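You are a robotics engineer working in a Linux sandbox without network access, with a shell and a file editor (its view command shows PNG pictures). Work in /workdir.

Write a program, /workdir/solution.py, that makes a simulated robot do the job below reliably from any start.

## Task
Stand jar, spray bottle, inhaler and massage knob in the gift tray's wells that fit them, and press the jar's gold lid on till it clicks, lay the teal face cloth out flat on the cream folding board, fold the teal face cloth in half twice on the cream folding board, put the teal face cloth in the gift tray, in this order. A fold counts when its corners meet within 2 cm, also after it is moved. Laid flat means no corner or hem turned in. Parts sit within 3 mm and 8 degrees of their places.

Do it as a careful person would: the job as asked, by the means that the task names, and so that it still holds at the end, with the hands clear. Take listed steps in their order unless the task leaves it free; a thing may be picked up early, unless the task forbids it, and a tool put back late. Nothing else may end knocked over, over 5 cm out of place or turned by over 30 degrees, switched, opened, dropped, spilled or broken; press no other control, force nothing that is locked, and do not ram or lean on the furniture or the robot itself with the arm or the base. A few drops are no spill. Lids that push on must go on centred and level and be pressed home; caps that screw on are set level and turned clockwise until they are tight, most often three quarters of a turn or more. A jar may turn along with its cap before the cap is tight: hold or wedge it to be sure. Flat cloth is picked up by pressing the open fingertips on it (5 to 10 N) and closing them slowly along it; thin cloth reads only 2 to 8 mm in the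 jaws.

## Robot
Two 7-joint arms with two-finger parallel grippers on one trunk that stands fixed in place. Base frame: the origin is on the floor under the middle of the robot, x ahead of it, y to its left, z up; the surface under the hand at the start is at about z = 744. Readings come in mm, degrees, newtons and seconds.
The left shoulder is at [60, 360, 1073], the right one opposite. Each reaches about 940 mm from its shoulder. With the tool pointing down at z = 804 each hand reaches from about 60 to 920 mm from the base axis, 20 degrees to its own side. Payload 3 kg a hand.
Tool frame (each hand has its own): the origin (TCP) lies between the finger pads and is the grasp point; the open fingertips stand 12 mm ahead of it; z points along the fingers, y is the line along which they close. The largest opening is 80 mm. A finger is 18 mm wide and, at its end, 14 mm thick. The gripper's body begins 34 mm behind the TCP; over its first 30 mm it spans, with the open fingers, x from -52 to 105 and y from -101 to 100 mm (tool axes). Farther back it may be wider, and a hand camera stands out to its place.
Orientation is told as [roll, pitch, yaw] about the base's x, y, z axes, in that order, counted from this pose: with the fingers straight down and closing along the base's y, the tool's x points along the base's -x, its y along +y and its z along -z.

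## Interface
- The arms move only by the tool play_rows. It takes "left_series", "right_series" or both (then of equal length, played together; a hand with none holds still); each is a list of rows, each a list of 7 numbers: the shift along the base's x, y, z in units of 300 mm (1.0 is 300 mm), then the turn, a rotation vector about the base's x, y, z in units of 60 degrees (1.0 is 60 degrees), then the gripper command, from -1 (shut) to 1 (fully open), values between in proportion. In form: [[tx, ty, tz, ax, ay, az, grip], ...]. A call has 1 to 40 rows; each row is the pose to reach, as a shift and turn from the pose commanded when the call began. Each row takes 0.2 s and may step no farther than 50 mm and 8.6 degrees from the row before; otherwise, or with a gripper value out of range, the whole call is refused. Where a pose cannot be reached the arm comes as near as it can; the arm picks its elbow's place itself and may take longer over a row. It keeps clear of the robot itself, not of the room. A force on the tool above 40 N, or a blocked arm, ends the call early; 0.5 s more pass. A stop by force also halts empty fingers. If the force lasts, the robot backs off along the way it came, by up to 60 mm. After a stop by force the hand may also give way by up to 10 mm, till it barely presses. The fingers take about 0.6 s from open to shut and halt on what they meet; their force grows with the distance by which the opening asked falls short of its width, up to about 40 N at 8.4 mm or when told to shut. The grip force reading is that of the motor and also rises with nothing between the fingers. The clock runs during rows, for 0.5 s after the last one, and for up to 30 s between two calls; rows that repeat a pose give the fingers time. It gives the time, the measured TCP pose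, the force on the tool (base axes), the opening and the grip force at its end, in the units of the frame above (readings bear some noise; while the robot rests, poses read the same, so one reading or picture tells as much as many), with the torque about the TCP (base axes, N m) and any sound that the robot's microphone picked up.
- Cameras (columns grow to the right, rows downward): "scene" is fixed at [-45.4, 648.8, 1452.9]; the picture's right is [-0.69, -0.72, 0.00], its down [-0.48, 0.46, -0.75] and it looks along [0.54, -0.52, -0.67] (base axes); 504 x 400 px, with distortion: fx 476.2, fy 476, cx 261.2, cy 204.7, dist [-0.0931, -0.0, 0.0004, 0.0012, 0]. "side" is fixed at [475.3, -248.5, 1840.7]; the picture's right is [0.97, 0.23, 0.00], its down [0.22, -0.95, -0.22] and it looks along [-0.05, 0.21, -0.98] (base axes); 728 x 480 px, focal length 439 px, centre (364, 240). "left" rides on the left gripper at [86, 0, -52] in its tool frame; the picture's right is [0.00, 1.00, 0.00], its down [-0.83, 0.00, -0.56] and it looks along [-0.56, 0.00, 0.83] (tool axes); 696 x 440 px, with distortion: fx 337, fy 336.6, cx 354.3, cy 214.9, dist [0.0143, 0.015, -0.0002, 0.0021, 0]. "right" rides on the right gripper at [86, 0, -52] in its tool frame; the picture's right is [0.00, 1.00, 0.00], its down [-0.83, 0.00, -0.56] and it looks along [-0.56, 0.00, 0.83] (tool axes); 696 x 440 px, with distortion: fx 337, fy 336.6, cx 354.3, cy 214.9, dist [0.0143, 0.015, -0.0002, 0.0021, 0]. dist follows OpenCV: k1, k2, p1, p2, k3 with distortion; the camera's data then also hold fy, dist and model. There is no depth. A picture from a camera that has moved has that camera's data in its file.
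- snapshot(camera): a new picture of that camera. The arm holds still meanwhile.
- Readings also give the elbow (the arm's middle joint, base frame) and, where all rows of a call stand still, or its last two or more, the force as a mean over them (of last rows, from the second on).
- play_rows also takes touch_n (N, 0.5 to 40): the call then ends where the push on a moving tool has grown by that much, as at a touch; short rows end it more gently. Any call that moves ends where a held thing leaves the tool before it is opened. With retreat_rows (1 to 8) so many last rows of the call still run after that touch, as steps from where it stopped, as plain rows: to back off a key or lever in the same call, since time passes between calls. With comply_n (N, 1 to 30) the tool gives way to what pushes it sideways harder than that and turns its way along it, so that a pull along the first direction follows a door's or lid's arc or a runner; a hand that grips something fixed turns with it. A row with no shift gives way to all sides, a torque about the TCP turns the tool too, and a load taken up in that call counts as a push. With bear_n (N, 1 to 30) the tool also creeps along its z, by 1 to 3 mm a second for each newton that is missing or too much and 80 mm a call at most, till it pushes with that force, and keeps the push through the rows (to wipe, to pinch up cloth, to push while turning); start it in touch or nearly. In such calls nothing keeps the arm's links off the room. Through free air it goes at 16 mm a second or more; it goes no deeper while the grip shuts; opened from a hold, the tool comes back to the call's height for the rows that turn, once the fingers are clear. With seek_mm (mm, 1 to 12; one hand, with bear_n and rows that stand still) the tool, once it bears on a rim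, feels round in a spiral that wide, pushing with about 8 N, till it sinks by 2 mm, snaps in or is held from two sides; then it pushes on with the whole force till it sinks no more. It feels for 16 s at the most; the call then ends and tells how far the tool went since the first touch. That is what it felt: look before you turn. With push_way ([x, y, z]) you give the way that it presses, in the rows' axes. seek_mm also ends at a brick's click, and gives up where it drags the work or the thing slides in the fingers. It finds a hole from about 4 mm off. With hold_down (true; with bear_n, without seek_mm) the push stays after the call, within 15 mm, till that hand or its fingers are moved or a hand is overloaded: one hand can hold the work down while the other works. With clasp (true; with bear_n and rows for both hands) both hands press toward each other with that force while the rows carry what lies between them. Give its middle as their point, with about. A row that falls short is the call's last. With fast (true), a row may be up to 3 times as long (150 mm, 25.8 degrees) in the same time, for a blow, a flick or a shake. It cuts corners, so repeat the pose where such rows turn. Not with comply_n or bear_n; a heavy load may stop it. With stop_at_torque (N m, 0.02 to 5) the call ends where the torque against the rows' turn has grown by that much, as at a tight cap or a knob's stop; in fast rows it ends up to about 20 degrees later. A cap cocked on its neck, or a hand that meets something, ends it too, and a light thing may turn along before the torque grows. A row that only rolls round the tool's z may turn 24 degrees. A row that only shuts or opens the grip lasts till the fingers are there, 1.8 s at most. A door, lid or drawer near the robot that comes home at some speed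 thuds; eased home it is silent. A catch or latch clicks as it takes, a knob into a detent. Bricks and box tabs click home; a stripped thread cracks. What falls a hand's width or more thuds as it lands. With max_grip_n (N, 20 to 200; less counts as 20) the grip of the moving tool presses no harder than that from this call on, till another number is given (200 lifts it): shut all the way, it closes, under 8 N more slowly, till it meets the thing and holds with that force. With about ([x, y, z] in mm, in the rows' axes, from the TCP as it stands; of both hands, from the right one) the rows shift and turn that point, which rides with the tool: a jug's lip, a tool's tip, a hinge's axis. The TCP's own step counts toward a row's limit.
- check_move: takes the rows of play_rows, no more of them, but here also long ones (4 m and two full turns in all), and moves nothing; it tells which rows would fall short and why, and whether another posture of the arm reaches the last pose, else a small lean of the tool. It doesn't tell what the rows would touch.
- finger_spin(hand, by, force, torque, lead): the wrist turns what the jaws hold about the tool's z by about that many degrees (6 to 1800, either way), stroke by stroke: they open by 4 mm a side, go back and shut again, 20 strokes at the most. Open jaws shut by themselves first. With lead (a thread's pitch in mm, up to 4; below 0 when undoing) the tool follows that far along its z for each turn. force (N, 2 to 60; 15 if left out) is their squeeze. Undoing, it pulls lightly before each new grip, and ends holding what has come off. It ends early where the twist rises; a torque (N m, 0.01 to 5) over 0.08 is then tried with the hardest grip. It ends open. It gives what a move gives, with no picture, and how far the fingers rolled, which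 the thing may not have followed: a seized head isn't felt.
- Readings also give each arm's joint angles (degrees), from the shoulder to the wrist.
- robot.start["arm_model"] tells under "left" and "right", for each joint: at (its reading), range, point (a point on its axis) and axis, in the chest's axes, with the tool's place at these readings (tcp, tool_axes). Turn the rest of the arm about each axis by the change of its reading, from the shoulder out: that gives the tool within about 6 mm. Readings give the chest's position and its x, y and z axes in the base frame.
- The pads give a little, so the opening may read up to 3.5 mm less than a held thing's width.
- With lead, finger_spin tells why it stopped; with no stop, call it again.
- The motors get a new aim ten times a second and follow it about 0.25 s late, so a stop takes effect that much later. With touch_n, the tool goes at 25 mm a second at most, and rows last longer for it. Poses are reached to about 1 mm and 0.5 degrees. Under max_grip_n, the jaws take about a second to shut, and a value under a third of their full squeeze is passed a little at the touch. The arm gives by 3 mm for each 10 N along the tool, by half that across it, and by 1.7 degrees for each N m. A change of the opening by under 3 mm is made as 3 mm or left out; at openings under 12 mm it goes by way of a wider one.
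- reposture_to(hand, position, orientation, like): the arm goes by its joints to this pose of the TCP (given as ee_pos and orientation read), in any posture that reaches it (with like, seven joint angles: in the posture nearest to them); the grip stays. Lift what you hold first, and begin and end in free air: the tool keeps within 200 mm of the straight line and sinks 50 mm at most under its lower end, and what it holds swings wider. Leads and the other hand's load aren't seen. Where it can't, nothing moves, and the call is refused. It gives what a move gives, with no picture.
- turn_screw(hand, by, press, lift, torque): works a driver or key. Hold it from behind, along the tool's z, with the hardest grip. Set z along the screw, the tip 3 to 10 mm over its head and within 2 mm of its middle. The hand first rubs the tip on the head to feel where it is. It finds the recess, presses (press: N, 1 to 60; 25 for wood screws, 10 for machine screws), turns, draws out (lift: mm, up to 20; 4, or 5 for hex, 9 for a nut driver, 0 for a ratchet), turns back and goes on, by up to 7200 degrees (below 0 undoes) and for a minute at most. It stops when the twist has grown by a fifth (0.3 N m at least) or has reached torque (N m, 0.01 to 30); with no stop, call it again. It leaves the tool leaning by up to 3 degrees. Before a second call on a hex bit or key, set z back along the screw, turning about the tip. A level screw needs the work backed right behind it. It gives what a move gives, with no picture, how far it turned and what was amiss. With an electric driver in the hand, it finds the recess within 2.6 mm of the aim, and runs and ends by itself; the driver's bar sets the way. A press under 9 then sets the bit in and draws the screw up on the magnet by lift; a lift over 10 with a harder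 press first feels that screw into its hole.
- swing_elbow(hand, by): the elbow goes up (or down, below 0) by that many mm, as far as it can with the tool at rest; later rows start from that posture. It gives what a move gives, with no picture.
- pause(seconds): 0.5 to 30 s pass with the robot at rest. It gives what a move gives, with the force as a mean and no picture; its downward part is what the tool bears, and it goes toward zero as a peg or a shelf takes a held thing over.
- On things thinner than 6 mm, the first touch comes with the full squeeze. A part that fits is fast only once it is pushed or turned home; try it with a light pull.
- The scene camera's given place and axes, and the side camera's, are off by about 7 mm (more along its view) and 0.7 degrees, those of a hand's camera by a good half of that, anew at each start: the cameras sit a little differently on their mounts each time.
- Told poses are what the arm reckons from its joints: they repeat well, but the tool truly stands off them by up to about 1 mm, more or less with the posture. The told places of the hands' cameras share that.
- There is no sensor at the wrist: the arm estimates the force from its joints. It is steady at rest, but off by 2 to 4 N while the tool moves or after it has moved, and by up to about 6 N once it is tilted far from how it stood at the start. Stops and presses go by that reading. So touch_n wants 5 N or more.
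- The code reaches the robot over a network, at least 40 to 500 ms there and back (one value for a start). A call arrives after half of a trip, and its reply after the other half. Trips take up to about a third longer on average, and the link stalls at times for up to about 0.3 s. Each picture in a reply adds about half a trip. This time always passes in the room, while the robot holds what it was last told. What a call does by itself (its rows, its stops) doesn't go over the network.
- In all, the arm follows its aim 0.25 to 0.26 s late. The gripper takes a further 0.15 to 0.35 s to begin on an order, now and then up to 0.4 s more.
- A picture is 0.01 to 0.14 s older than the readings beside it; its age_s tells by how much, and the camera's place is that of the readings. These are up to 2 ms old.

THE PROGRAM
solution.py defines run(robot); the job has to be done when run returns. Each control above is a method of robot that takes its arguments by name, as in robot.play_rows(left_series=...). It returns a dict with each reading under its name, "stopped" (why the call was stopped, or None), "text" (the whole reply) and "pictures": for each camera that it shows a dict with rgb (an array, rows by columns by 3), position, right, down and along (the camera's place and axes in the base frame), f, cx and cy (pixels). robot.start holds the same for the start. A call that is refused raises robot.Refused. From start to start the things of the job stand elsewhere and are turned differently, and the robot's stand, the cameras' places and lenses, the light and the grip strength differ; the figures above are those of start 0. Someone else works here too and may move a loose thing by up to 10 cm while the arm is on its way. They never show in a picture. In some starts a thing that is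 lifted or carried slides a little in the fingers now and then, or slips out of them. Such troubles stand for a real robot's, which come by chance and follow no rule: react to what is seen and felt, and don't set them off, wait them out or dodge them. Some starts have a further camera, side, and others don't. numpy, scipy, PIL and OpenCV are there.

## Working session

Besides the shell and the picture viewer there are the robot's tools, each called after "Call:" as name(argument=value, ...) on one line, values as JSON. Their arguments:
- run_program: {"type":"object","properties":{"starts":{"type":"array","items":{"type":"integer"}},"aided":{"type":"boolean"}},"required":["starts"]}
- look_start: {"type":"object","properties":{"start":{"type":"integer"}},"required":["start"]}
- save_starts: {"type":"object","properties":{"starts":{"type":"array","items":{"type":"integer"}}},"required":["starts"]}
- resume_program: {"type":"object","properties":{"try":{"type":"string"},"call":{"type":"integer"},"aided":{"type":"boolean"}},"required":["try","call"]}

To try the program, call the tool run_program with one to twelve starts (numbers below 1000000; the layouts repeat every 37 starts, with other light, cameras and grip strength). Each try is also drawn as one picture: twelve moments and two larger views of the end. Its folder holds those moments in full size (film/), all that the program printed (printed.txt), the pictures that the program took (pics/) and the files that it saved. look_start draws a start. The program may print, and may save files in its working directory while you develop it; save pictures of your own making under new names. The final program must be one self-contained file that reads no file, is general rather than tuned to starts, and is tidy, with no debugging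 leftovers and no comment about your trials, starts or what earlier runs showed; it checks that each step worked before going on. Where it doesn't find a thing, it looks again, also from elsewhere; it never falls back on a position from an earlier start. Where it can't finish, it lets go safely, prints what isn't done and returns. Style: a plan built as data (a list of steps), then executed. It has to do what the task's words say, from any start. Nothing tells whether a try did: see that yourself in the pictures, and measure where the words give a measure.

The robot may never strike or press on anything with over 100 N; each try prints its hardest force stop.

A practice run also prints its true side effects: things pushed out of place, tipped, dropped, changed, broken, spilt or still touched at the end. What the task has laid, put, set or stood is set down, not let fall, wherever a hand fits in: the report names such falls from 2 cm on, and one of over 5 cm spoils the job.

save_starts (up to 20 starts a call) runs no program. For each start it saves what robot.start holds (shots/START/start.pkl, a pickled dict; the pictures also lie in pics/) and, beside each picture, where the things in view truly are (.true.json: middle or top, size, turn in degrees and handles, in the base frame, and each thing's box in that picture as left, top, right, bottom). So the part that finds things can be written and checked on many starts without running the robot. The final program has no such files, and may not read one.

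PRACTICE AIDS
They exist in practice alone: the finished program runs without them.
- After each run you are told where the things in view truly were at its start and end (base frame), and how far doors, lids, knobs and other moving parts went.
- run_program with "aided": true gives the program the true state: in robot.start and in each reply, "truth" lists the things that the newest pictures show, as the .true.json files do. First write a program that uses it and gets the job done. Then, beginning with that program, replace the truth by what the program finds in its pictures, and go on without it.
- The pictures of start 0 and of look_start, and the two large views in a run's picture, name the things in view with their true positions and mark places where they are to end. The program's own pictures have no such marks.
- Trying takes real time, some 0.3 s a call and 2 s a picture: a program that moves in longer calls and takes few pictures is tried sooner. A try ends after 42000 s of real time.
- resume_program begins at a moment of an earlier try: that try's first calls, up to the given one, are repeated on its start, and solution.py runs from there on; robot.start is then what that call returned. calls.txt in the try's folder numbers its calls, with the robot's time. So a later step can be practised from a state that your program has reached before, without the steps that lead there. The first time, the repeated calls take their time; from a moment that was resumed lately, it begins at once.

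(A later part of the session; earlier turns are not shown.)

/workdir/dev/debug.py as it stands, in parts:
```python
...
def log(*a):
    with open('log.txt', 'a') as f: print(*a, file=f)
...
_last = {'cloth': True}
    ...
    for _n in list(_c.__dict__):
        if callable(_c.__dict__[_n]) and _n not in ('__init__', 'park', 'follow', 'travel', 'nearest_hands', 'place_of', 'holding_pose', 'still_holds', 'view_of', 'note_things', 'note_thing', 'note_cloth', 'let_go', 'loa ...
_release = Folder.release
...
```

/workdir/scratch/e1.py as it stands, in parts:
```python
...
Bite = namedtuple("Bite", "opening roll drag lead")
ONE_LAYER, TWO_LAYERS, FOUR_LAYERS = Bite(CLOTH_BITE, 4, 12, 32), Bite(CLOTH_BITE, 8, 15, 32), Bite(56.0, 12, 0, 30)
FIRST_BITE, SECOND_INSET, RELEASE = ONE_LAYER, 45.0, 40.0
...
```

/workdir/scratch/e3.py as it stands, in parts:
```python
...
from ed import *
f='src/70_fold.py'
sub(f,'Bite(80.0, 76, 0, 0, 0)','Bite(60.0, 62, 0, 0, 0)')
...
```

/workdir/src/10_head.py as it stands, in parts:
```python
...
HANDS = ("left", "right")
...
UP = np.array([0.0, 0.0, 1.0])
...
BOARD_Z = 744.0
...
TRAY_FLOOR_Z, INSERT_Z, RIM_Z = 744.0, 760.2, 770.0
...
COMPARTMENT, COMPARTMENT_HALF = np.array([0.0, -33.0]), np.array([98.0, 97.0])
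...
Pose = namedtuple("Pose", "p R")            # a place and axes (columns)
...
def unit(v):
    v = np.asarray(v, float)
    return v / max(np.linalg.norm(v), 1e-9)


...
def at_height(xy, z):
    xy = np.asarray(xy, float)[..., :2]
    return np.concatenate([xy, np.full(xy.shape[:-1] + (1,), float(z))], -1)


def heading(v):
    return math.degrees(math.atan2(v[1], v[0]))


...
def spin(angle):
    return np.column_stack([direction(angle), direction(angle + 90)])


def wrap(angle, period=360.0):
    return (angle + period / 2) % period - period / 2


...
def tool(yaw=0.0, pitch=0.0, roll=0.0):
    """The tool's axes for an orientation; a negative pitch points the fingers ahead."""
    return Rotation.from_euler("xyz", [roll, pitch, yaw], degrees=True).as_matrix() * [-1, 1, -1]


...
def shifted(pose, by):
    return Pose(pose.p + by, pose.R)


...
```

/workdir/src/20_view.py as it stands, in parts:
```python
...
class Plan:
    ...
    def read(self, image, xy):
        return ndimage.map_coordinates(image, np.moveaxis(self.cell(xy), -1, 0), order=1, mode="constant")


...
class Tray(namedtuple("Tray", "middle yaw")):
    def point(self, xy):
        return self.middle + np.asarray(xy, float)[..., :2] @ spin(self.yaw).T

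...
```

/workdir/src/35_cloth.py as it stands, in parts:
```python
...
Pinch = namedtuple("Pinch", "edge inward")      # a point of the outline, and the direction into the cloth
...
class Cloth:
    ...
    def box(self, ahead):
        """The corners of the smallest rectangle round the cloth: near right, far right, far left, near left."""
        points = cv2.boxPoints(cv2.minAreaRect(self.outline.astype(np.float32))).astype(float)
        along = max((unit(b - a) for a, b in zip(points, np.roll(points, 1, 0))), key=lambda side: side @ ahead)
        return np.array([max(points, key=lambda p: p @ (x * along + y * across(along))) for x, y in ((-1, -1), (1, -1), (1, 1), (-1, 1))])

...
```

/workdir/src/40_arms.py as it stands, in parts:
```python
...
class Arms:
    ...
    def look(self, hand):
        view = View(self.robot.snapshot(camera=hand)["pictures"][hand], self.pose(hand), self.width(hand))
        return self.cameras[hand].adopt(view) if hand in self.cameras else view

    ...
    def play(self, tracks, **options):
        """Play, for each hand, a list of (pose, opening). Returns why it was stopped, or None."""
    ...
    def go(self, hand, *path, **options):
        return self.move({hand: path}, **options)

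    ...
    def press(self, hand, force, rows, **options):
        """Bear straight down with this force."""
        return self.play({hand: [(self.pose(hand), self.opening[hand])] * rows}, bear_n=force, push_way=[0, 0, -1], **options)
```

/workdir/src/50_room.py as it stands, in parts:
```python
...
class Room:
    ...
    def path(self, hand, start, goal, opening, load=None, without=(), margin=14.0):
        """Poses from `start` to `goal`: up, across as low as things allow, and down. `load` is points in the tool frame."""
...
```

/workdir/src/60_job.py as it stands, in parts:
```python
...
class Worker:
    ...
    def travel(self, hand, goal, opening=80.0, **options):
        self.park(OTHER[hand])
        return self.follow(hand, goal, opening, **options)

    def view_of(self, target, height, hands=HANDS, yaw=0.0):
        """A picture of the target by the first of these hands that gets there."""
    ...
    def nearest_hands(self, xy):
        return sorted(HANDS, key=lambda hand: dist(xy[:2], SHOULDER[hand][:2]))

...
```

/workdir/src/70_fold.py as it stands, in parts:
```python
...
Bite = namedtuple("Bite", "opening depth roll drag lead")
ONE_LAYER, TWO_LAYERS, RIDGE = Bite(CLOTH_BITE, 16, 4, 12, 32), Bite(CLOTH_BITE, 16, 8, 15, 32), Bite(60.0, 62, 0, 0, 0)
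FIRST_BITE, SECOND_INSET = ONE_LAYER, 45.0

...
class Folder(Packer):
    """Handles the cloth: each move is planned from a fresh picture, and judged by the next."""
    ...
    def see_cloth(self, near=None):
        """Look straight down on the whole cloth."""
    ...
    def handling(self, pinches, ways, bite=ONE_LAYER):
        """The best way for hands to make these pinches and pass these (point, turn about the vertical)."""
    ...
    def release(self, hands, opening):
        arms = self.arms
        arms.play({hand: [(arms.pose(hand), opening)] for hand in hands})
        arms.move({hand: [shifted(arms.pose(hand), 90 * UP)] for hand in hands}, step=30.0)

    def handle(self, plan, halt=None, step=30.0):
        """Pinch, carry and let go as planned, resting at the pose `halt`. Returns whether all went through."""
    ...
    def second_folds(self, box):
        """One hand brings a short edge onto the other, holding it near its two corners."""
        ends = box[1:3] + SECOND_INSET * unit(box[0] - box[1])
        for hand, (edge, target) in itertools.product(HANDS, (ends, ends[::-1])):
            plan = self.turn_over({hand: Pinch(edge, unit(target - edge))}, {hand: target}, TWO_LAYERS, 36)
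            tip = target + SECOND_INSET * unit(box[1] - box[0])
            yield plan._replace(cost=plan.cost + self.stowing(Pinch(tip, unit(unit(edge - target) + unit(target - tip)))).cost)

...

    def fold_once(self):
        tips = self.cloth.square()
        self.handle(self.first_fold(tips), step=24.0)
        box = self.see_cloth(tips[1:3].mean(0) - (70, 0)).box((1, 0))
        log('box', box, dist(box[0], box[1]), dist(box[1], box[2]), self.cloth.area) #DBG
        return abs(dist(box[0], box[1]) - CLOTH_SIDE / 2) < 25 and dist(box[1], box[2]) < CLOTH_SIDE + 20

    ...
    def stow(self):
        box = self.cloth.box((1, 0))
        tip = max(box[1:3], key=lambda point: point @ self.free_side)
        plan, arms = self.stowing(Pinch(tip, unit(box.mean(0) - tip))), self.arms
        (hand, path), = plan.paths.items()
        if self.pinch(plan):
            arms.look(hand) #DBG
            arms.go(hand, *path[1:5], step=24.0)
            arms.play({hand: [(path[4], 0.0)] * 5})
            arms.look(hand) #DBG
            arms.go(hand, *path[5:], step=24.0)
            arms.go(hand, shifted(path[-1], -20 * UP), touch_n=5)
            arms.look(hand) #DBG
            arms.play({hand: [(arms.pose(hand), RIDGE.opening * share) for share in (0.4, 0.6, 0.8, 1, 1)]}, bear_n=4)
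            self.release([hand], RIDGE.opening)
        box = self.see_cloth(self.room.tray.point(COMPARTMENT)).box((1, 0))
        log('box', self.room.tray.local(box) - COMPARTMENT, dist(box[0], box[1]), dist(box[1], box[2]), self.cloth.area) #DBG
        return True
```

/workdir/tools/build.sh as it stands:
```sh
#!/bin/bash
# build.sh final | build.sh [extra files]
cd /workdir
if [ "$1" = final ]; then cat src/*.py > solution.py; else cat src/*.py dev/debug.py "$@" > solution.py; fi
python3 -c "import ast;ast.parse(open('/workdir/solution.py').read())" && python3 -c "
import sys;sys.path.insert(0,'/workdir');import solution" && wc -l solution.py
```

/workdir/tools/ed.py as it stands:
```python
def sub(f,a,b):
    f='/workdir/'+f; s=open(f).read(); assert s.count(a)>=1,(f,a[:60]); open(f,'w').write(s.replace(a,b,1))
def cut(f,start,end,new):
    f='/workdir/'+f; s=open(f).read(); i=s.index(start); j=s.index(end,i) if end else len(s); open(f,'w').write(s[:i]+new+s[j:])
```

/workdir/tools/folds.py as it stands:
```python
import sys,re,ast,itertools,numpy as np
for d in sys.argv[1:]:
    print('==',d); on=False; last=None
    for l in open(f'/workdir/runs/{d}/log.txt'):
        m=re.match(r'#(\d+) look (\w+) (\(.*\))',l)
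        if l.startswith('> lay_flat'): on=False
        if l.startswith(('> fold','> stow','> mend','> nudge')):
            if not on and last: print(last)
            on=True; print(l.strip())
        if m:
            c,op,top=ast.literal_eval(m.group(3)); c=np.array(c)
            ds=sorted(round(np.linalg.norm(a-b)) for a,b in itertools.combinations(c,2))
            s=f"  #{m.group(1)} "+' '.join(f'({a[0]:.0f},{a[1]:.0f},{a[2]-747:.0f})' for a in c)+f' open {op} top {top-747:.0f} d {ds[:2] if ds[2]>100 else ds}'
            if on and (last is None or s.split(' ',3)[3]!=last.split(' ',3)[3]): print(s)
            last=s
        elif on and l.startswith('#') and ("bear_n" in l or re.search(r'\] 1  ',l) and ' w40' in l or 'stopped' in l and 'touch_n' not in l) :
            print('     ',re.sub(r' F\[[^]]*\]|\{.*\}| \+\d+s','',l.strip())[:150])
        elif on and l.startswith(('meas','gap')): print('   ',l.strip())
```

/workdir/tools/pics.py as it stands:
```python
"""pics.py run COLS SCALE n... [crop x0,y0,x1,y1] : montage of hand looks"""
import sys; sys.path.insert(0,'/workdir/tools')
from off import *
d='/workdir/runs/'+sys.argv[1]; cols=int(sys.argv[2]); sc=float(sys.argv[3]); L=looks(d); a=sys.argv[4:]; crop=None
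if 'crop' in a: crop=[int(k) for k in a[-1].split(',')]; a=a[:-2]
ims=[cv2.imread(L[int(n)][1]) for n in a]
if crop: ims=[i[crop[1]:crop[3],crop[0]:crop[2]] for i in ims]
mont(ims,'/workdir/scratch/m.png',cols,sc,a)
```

View /workdir/scratch/m.png

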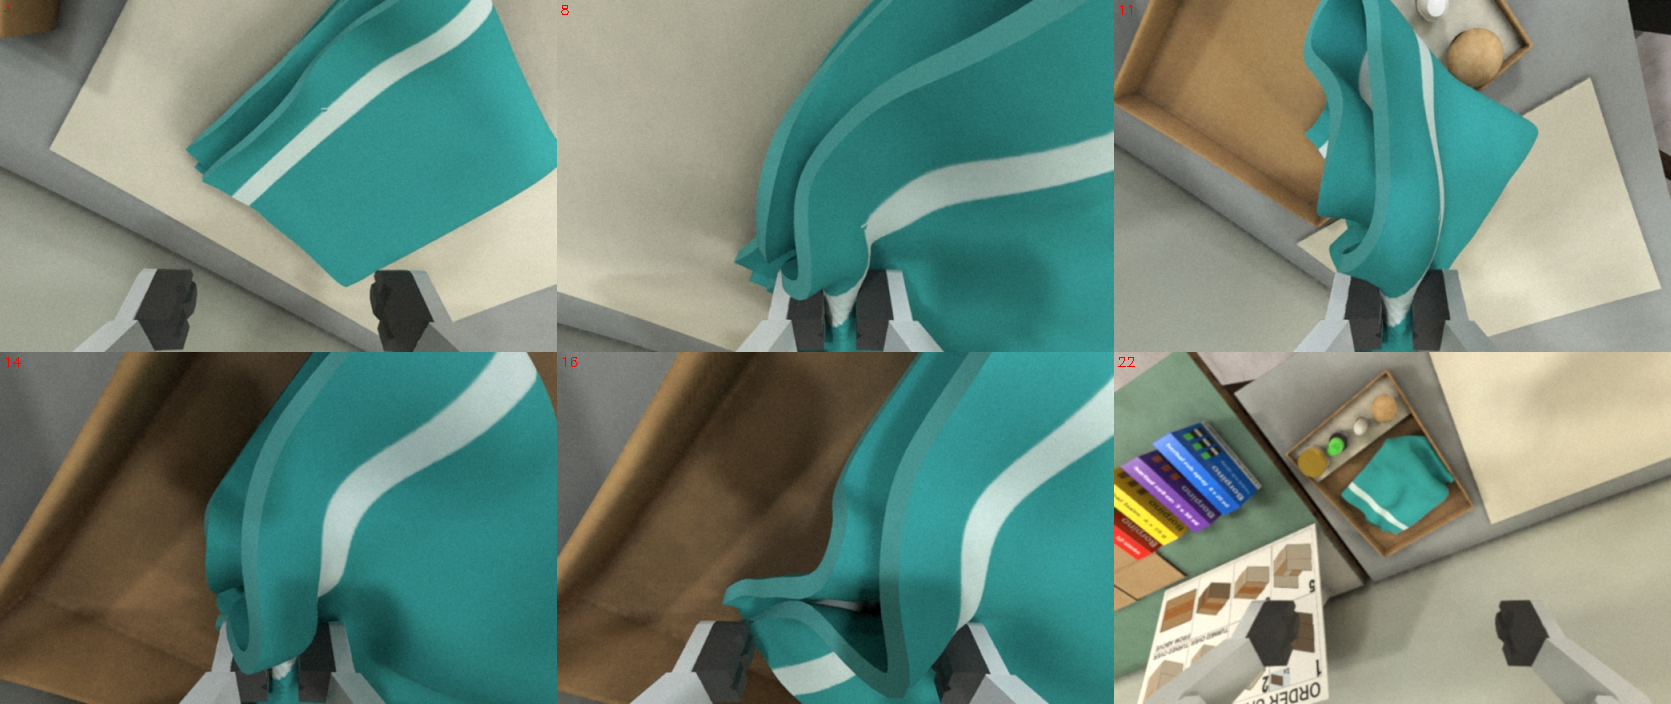

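```bash
cd /workdir; cat > scratch/e4.py <<'E'
import sys; sys.path.insert(0,'/workdir/tools')
from ed import *
f='src/70_fold.py'
sub(f,'Bite(60.0, 62, 0, 0, 0)','Bite(56.0, 24, 12, 0, 34)')
cut(f,'''            tip = target + SECOND_INSET''','''    def fold_once(''','''            half = box + np.where(((box - box.mean(0)) @ (target - edge) < 0)[:, None], (target - edge) / 2, 0)
            yield plan._replace(cost=plan.cost + self.stowing(half, unit(target - edge)).cost)

    def stowing(self, box, free_side):
        """One hand takes the folded cloth beside its four corners and draws it across the compartment."""
        tray, plans = self.room.tray, []
        middle, tip = tray.point(COMPARTMENT), max(box[1:3], key=lambda point: point @ free_side)
        ahead = unit(box[1] - box[0])
        pinch = Pinch(tip - 28 * ahead, -free_side)
        if VARIANT == 1: pinch = Pinch(tip, unit(box.mean(0) - tip)) #DBG
        if VARIANT == 2: pinch = Pinch(tip - 28 * free_side, -ahead) #DBG
        offset = box.mean(0) - pinch.edge - RIDGE.lead * pinch.inward
        for hand, side in itertools.product(HANDS, range(0, 360, 90)):
            change = wrap(tray.yaw + side - heading(ahead))
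            back = spin(change) @ offset
            ways = [(at_height(box.mean(0) + share * offset, BOARD_Z + height), 0) for share, height in ((-0.6, 100), (0.6, 265))]
            ways += [(at_height(middle + share * back, TRAY_FLOOR_Z + height), change)
                     for share, height in ((1.3, 265), (1.3, 215), (0.9, 165), (0, 110), (-0.8, 62), (-1, 36))]
            plan = self.handling({hand: pinch}, {hand: ways}, RIDGE)
            plans.append(plan._replace(cost=plan.cost + 0.2 * abs(change)))
        return min(plans, key=first)

''')
cut(f,'''        box = self.cloth.box((1, 0))
        tip = max''','''        box = self.see_cloth(self.room.tray''','''        plan, arms = self.stowing(self.cloth.box((1, 0)), self.free_side), self.arms
        (hand, path), = plan.paths.items()
        if self.pinch(plan):
            arms.look(hand) #DBG
            arms.go(hand, *path[1:5], step=24.0)
            arms.play({hand: [(path[4], 0.0)] * 5})
            arms.look(hand) #DBG
            arms.go(hand, *path[5:], step=24.0)
            self.release([hand], RIDGE.opening)
''')
sub(f,'FIRST_BITE, SECOND_INSET = ONE_LAYER, 45.0','FIRST_BITE, SECOND_INSET, VARIANT = ONE_LAYER, 45.0, 0')
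E
python3 scratch/e4.py; tools/build.sh dev/resume.py; cat > tools/st.sh <<'E'
#!/bin/bash
cd /workdir; python3 tools/folds.py $1 | cut -c1-130; grep "^#" runs/$1/log.txt | grep -v " look " | grep "stopped\|reach" | grep -v touch_n | cut -c1-250
python3 tools/pics.py $1 3 0.7 $(grep " look " runs/$1/log.txt | sed 's/^#\([0-9]*\).*/\1/' | tail -${2:-6})
E
chmod +x tools/st.sh
```

```text
1951 solution.py
```

Call:
resume_program(try="018_start0", call=196, aided=true)

```text
start 0: the program ran to its end; ended at 406 s after 20 calls; force stops 0; side effects: none; picture: runs/021_start0/film.png
truly, at the start (base frame, mm): brown gift tray middle [522.0, -301.0, 755.0], turned 99.0 degrees; green balm jar middle [542.0, 438.0, 759.0], turned -14.0 degrees; sealed spray bottle middle [637.0, 462.0, 779.0], turned -94.0 degrees; white inhaler stick middle [687.0, 348.0, 773.0], turned -50.0 degrees; wooden massage knob middle [452.0, 235.0, 769.0], turned -108.0 degrees; gold lid middle [593.0, 276.0, 748.0], turned -10.0 degrees; teal face cloth middle [394.0, 374.0, 762.0], its own corners [[477.0, 422.0, 753.0], [417.0, 305.0, 743.0], [395.0, 250.0, 743.0], [434.0, 507.0, 743.0]], 28% lying open; cream folding board top [522.0, 25.0, 744.0], turned -90.0 degrees; gift tray top [554.0, -296.0, 744.0], turned 99.0 degrees; open bottle of rub middle [235.0, 636.0, 771.0], turned 51.0 degrees
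truly, at the end (base frame, mm): brown gift tray middle [523.0, -303.0, 755.0], turned 99.0 degrees; green balm jar middle [437.0, -388.0, 763.0], turned -124.0 degrees; sealed spray bottle middle [428.0, -335.0, 783.0], turned -163.0 degrees; white inhaler stick middle [422.0, -290.0, 777.0], turned -110.0 degrees; wooden massage knob middle [415.0, -246.0, 773.0], turned -167.0 degrees; gold lid middle [437.0, -388.0, 782.0], turned -59.0 degrees; teal face cloth middle [552.0, -298.0, 762.0], its own corners [[634.0, -337.0, 767.0], [636.0, -340.0, 747.0], [641.0, -335.0, 750.0], [631.0, -349.0, 751.0]], 23% lying open; cream folding board top [522.0, 25.0, 744.0], turned -90.0 degrees; gift tray top [555.0, -297.0, 744.0], turned 99.0 degrees; blue spray box middle [375.0, -535.0, 781.0], turned 0.0 degrees; purple roll-on box middle [379.0, -603.0, 781.0], turned 0.0 degrees; yellow balm box middle [375.0, -671.0, 781.0], turned 0.0 degrees; red inhaler box middle [379.0, -739.0, 781.0], turned 0.0 degrees; capping leaflet middle [459.0, 850.0, 873.0], turned -90.0 degrees
```

```bash
cd /workdir; tools/st.sh 021_start0 5
```

```text
== 021_start0
  #1 (643,-85,21) (645,-93,0) (650,-90,4) (638,-101,11) open 0.26 top 36 d [7, 15, 18, 19, 20, 23]
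> stow
      #7 [376.6] 6  R [623.5, -72.7, 765.1] [12.4, -0.3, 0.1] w12.5 g35.1 J[10, 42, 16, 111, 2, 24, 19]
  #8 (643,-71,42) (640,-83,5) (649,-76,12) (639,-77,9) open 0.23 top 44 d [7, 10, 13, 31, 34, 39]
  #11 (501,-236,235) (501,-257,202) (510,-248,208) (500,-250,204) open 0.13 top 235 d [7, 11, 14, 31, 34, 39]
  #13 (626,-318,56) (627,-339,23) (635,-330,30) (625,-332,25) open 0.2 top 56 d [8, 11, 14, 30, 34, 39]
  #19 (634,-337,20) (636,-340,0) (641,-335,3) (631,-349,4) open 0.23 top 39 d [8, 11, 17, 18, 20, 20]
```

View /workdir/scratch/m.png

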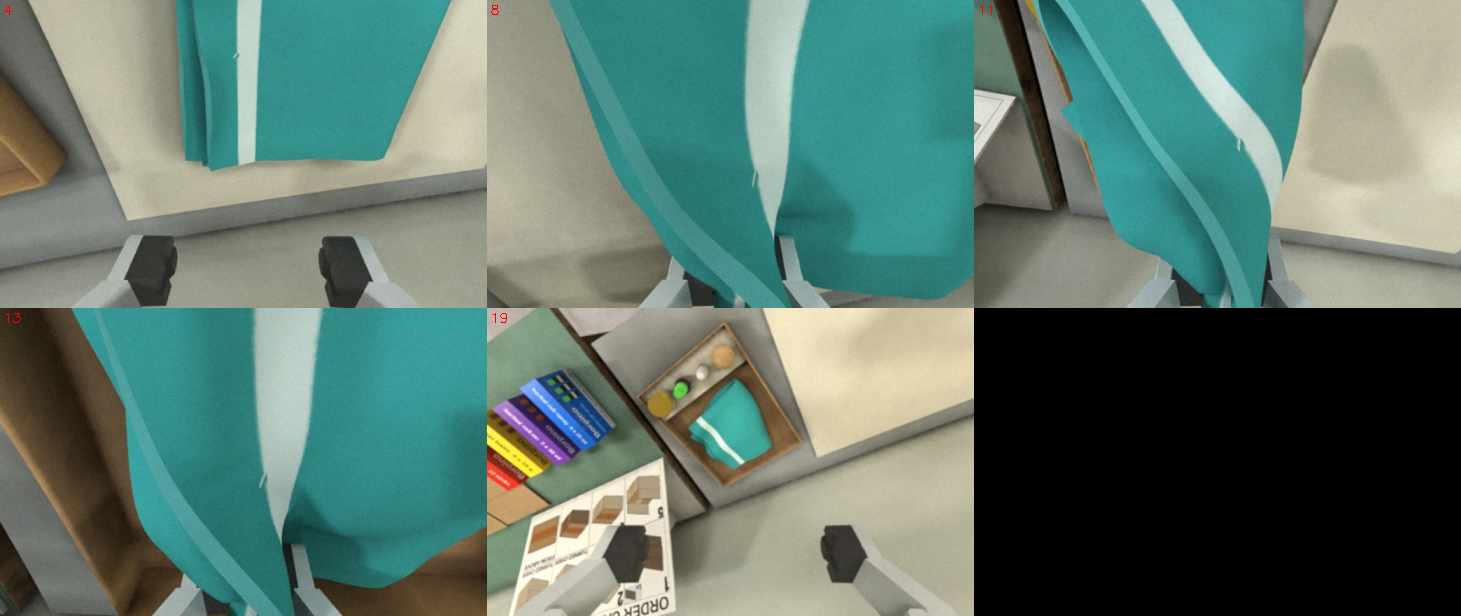

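```bash
cd /workdir; cat > scratch/pat.py <<'E'

_stow = Folder.stow
def _stow2(self):
    _stow(self)
    arms, hand = self.arms, 'right'
    for back, force in ((10, 6), (28, 10), (10, 20)):
        c = np.array([t for t in _last['truth'] if t['name'] == 'teal face cloth'][0]['own_corners'], float)
        tip = c[c[:, 2].argmax()]
        inward = unit(self.room.tray.point(COMPARTMENT) - tip[:2])
        pose = Pose(at_height(tip[:2] + back * inward, 790), tool(heading(inward) - 90))
        self.travel(hand, shifted(pose, 40 * UP), 0.0)
        arms.go(hand, pose)
        arms.go(hand, shifted(pose, -30 * UP), touch_n=5)
        arms.press(hand, force, 10)
        arms.look(hand)
        arms.go(hand, shifted(pose, 90 * UP))
        arms.look(hand)
    return True
PLAN = [s._replace(action=_stow2) if s.action is _stow else s for s in PLAN]
E
tools/build.sh scratch/pat.py dev/resume.py
```

```text
1970 solution.py
```

Call:
resume_program(try="018_start0", call=196, aided=true)

```text
start 0: the program ran to its end; ended at 437 s after 43 calls; force stops 0; side effects: none; picture: runs/022_start0/film.png
truly, at the start (base frame, mm): brown gift tray middle [522.0, -301.0, 755.0], turned 99.0 degrees; green balm jar middle [542.0, 438.0, 759.0], turned -14.0 degrees; sealed spray bottle middle [637.0, 462.0, 779.0], turned -94.0 degrees; white inhaler stick middle [687.0, 348.0, 773.0], turned -50.0 degrees; wooden massage knob middle [452.0, 235.0, 769.0], turned -108.0 degrees; gold lid middle [593.0, 276.0, 748.0], turned -10.0 degrees; teal face cloth middle [394.0, 374.0, 762.0], its own corners [[477.0, 422.0, 753.0], [417.0, 305.0, 743.0], [395.0, 250.0, 743.0], [434.0, 507.0, 743.0]], 28% lying open; cream folding board top [522.0, 25.0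, 744.0], turned -90.0 degrees; gift tray top [554.0, -296.0, 744.0], turned 99.0 degrees; open bottle of rub middle [235.0, 636.0, 771.0], turned 51.0 degrees
truly, at the end (base frame, mm): brown gift tray middle [523.0, -303.0, 755.0], turned 99.0 degrees; green balm jar middle [437.0, -388.0, 763.0], turned -124.0 degrees; sealed spray bottle middle [429.0, -335.0, 783.0], turned -163.0 degrees; white inhaler stick middle [422.0, -290.0, 777.0], turned -110.0 degrees; wooden massage knob middle [416.0, -246.0, 773.0], turned -167.0 degrees; gold lid middle [437.0, -388.0, 782.0], turned -59.0 degrees; teal face cloth middle [556.0, -300.0, 761.0], its own corners [[641.0, -339.0, 766.0], [644.0, -335.0, 747.0], [648.0, -332.0, 751.0], [638.0, -351.0, 751.0]], 23% lying open; cream folding board top [522.0, 25.0, 744.0], turned -90.0 degrees; gift tray top [555.0, -297.0, 744.0], turned 99.0 degrees; blue spray box middle [375.0, -535.0, 781.0], turned 0.0 degrees; purple roll-on box middle [379.0, -603.0, 781.0], turned 0.0 degrees; yellow balm box middle [375.0, -671.0, 781.0], turned 0.0 degrees; red inhaler box middle [379.0, -739.0, 781.0], turned 0.0 degrees; capping leaflet middle [459.0, 850.0, 873.0], turned -90.0 degrees
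```

```bash
cd /workdir; tools/st.sh 022_start0 6; grep "bear_n" runs/022_start0/log.txt | cut -c1-140
```

```text
== 022_start0
  #1 (643,-85,21) (645,-93,0) (650,-90,4) (638,-101,11) open 0.26 top 36 d [7, 15, 18, 19, 20, 23]
> stow
      #7 [376.2] 6  R [624.0, -72.5, 765.0] [12.3, -0.5, -0.1] w12.5 g40.4 J[10, 42, 16, 110, 2, 23, 20]
  #8 (644,-68,42) (642,-78,-1) (649,-76,12) (640,-77,10) open 0.22 top 44 d [9, 11, 15, 31, 33, 44]
  #11 (500,-234,234) (490,-261,196) (509,-248,208) (499,-250,205) open 0.13 top 234 d [11, 17, 26, 31, 33, 48]
  #13 (626,-317,56) (615,-344,18) (635,-330,30) (625,-333,27) open 0.2 top 56 d [11, 17, 27, 30, 33, 48]
  #19 (635,-337,22) (638,-338,0) (642,-333,3) (631,-348,3) open 0.23 top 39 d [7, 13, 19, 21, 22, 22]
      #24 [414.8] 10  R [626.8, -331.7, 768.4] [0.1, 0.2, 61.9] w0.0 g30.6 J[11, 34, -7, 121, 9, 25, -65]
  #25 (635,-336,7) (639,-337,-1) (644,-333,4) (634,-351,2) open 0.23 top 38 d [8, 9, 10, 15, 16, 21]
  #27 (637,-338,20) (641,-337,0) (645,-333,4) (635,-350,4) open 0.23 top 38 d [7, 15, 19, 20, 20, 20]
      #31 [423.3] 10  R [613.6, -324.0, 768.6] [-0.2, -0.2, 61.7] w0.0 g31.1 J[10, 33, -6, 124, 8, 23, -63]
  #32 (637,-336,9) (642,-336,-1) (647,-333,5) (637,-351,3) open 0.23 top 38 d [8, 11, 11, 16, 16, 21]
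  #34 (639,-338,19) (642,-335,0) (647,-332,4) (637,-350,4) open 0.23 top 39 d [7, 16, 18, 19, 19, 21]
      #38 [431.7] 10  R [631.5, -332.7, 766.2] [-0.1, -0.2, 62.9] w0.0 g31.0 J[8, 35, -4, 120, 6, 25, -65]
  #39 (639,-337,5) (643,-335,-2) (648,-331,2) (639,-351,0) open 0.23 top 38 d [8, 8, 11, 15, 17, 22]
  #41 (641,-339,19) (644,-335,0) (648,-332,4) (638,-351,4) open 0.23 top 39 d [6, 18, 18, 19, 20, 21]
#7 [376.2 +43s] 6 {'bear_n': 6} R [624.0, -72.5, 765.0] [12.3, -0.5, -0.1] w12.5 g40.4 F[1.4, 2.6, 6.4] J[10, 42, 16, 110, 2, 23, 20] 
#24 [414.8 +34s] 10 {'bear_n': 6, 'push_way': [0, 0, -1]} R [626.8, -331.7, 768.4] [0.1, 0.2, 61.9] w0.0 g30.6 F[-2.3, 1.2, 5.8] J[11, 34, -
#31 [423.3 +37s] 10 {'bear_n': 10, 'push_way': [0, 0, -1]} R [613.6, -324.0, 768.6] [-0.2, -0.2, 61.7] w0.0 g31.1 F[-2.5, 2.1, 10.4] J[10, 3
#38 [431.7 +45s] 10 {'bear_n': 20, 'push_way': [0, 0, -1]} R [631.5, -332.7, 766.2] [-0.1, -0.2, 62.9] w0.0 g31.0 F[-5.1, 0.7, 18.9] J[8, 35
```

View /workdir/scratch/m.png

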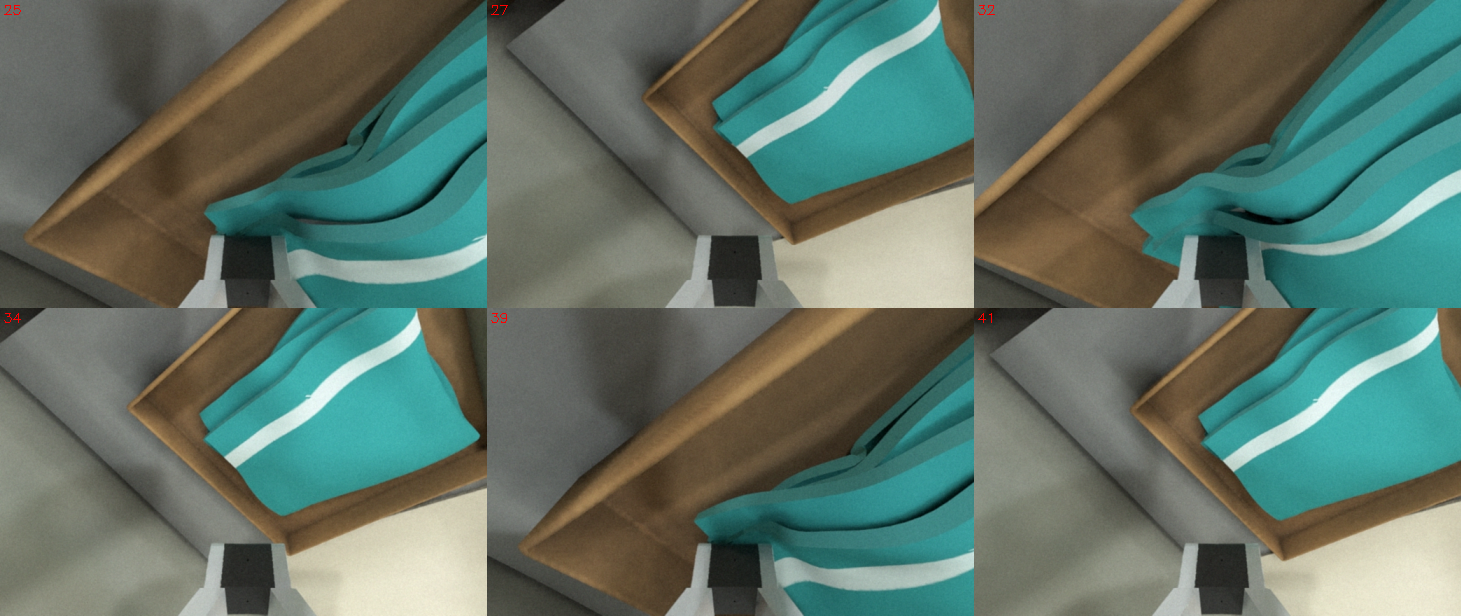

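```bash
cd /workdir; cat > scratch/e5.py <<'E'
import sys; sys.path.insert(0,'/workdir/tools')
from ed import *
f='src/70_fold.py'
s=open('/workdir/'+f).read().replace('RIDGE','FOUR_LAYERS'); open('/workdir/'+f,'w').write(s)
sub(f,'FIRST_BITE, SECOND_INSET, VARIANT = ONE_LAYER, 45.0, 0','FIRST_BITE, SECOND_INSET, STOW_INSET = ONE_LAYER, 45.0, 28.0')
cut(f,'        pinch = Pinch(tip - 28','        offset =','        pinch = Pinch(tip - STOW_INSET * ahead, -free_side)\n')
cut(f,'''        plan, arms = self.stowing(self''','''        box = self.see_cloth(self.room.tray''','''        self.handle(self.stowing(self.cloth.box((1, 0)), self.free_side), halt=4, step=24.0)
''')
sub('dev/debug.py',"'stowing',","'stowing', 'untwist_',")
E
python3 scratch/e5.py; cat > dev/cycle.py <<'E'

# cycles with varied parameters
import random as _random
FRESH_STARTS = 3
_last['limit'] = 1500
_f1, _f2, _st = Folder.fold_once, Folder.fold_again, Folder.stow
def _close(self, tip):
    self.view_of(at_height(tip, BOARD_Z + 10), 210, self.nearest_hands(tip)); log('close look')
def _tip():
    return np.array([t for t in _last['truth'] if t['name'] == 'teal face cloth'][0]['own_corners'], float).mean(0)[:2]
def _f1b(self):
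    global FIRST_BITE, SECOND_INSET, STOW_INSET
    r = _random.Random(str(self.arms.reading['clock']))
    FIRST_BITE = r.choice([ONE_LAYER, Bite(32., 12, 5, 10, 25)]); SECOND_INSET = r.choice([30., 45., 60.]); STOW_INSET = r.choice([22., 32.])
    log('meas params', FIRST_BITE.opening, SECOND_INSET, STOW_INSET)
    return _f1(self)
def _f2b(self):
    ok = _f2(self); _close(self, _tip()); return ok
def _stb(self):
    ok = _st(self); _close(self, _tip()); _last['cycles'] = _last.get('cycles', 0) + 1
    return _last['cycles'] >= 2 or self.arms.reading['clock'] > 1000
PLAN = [s._replace(action={_f1: _f1b, _f2: _f2b, _st: _stb}.get(s.action, s.action)) for s in PLAN]
E
tools/build.sh dev/cycle.py
```

```text
1926 solution.py
```

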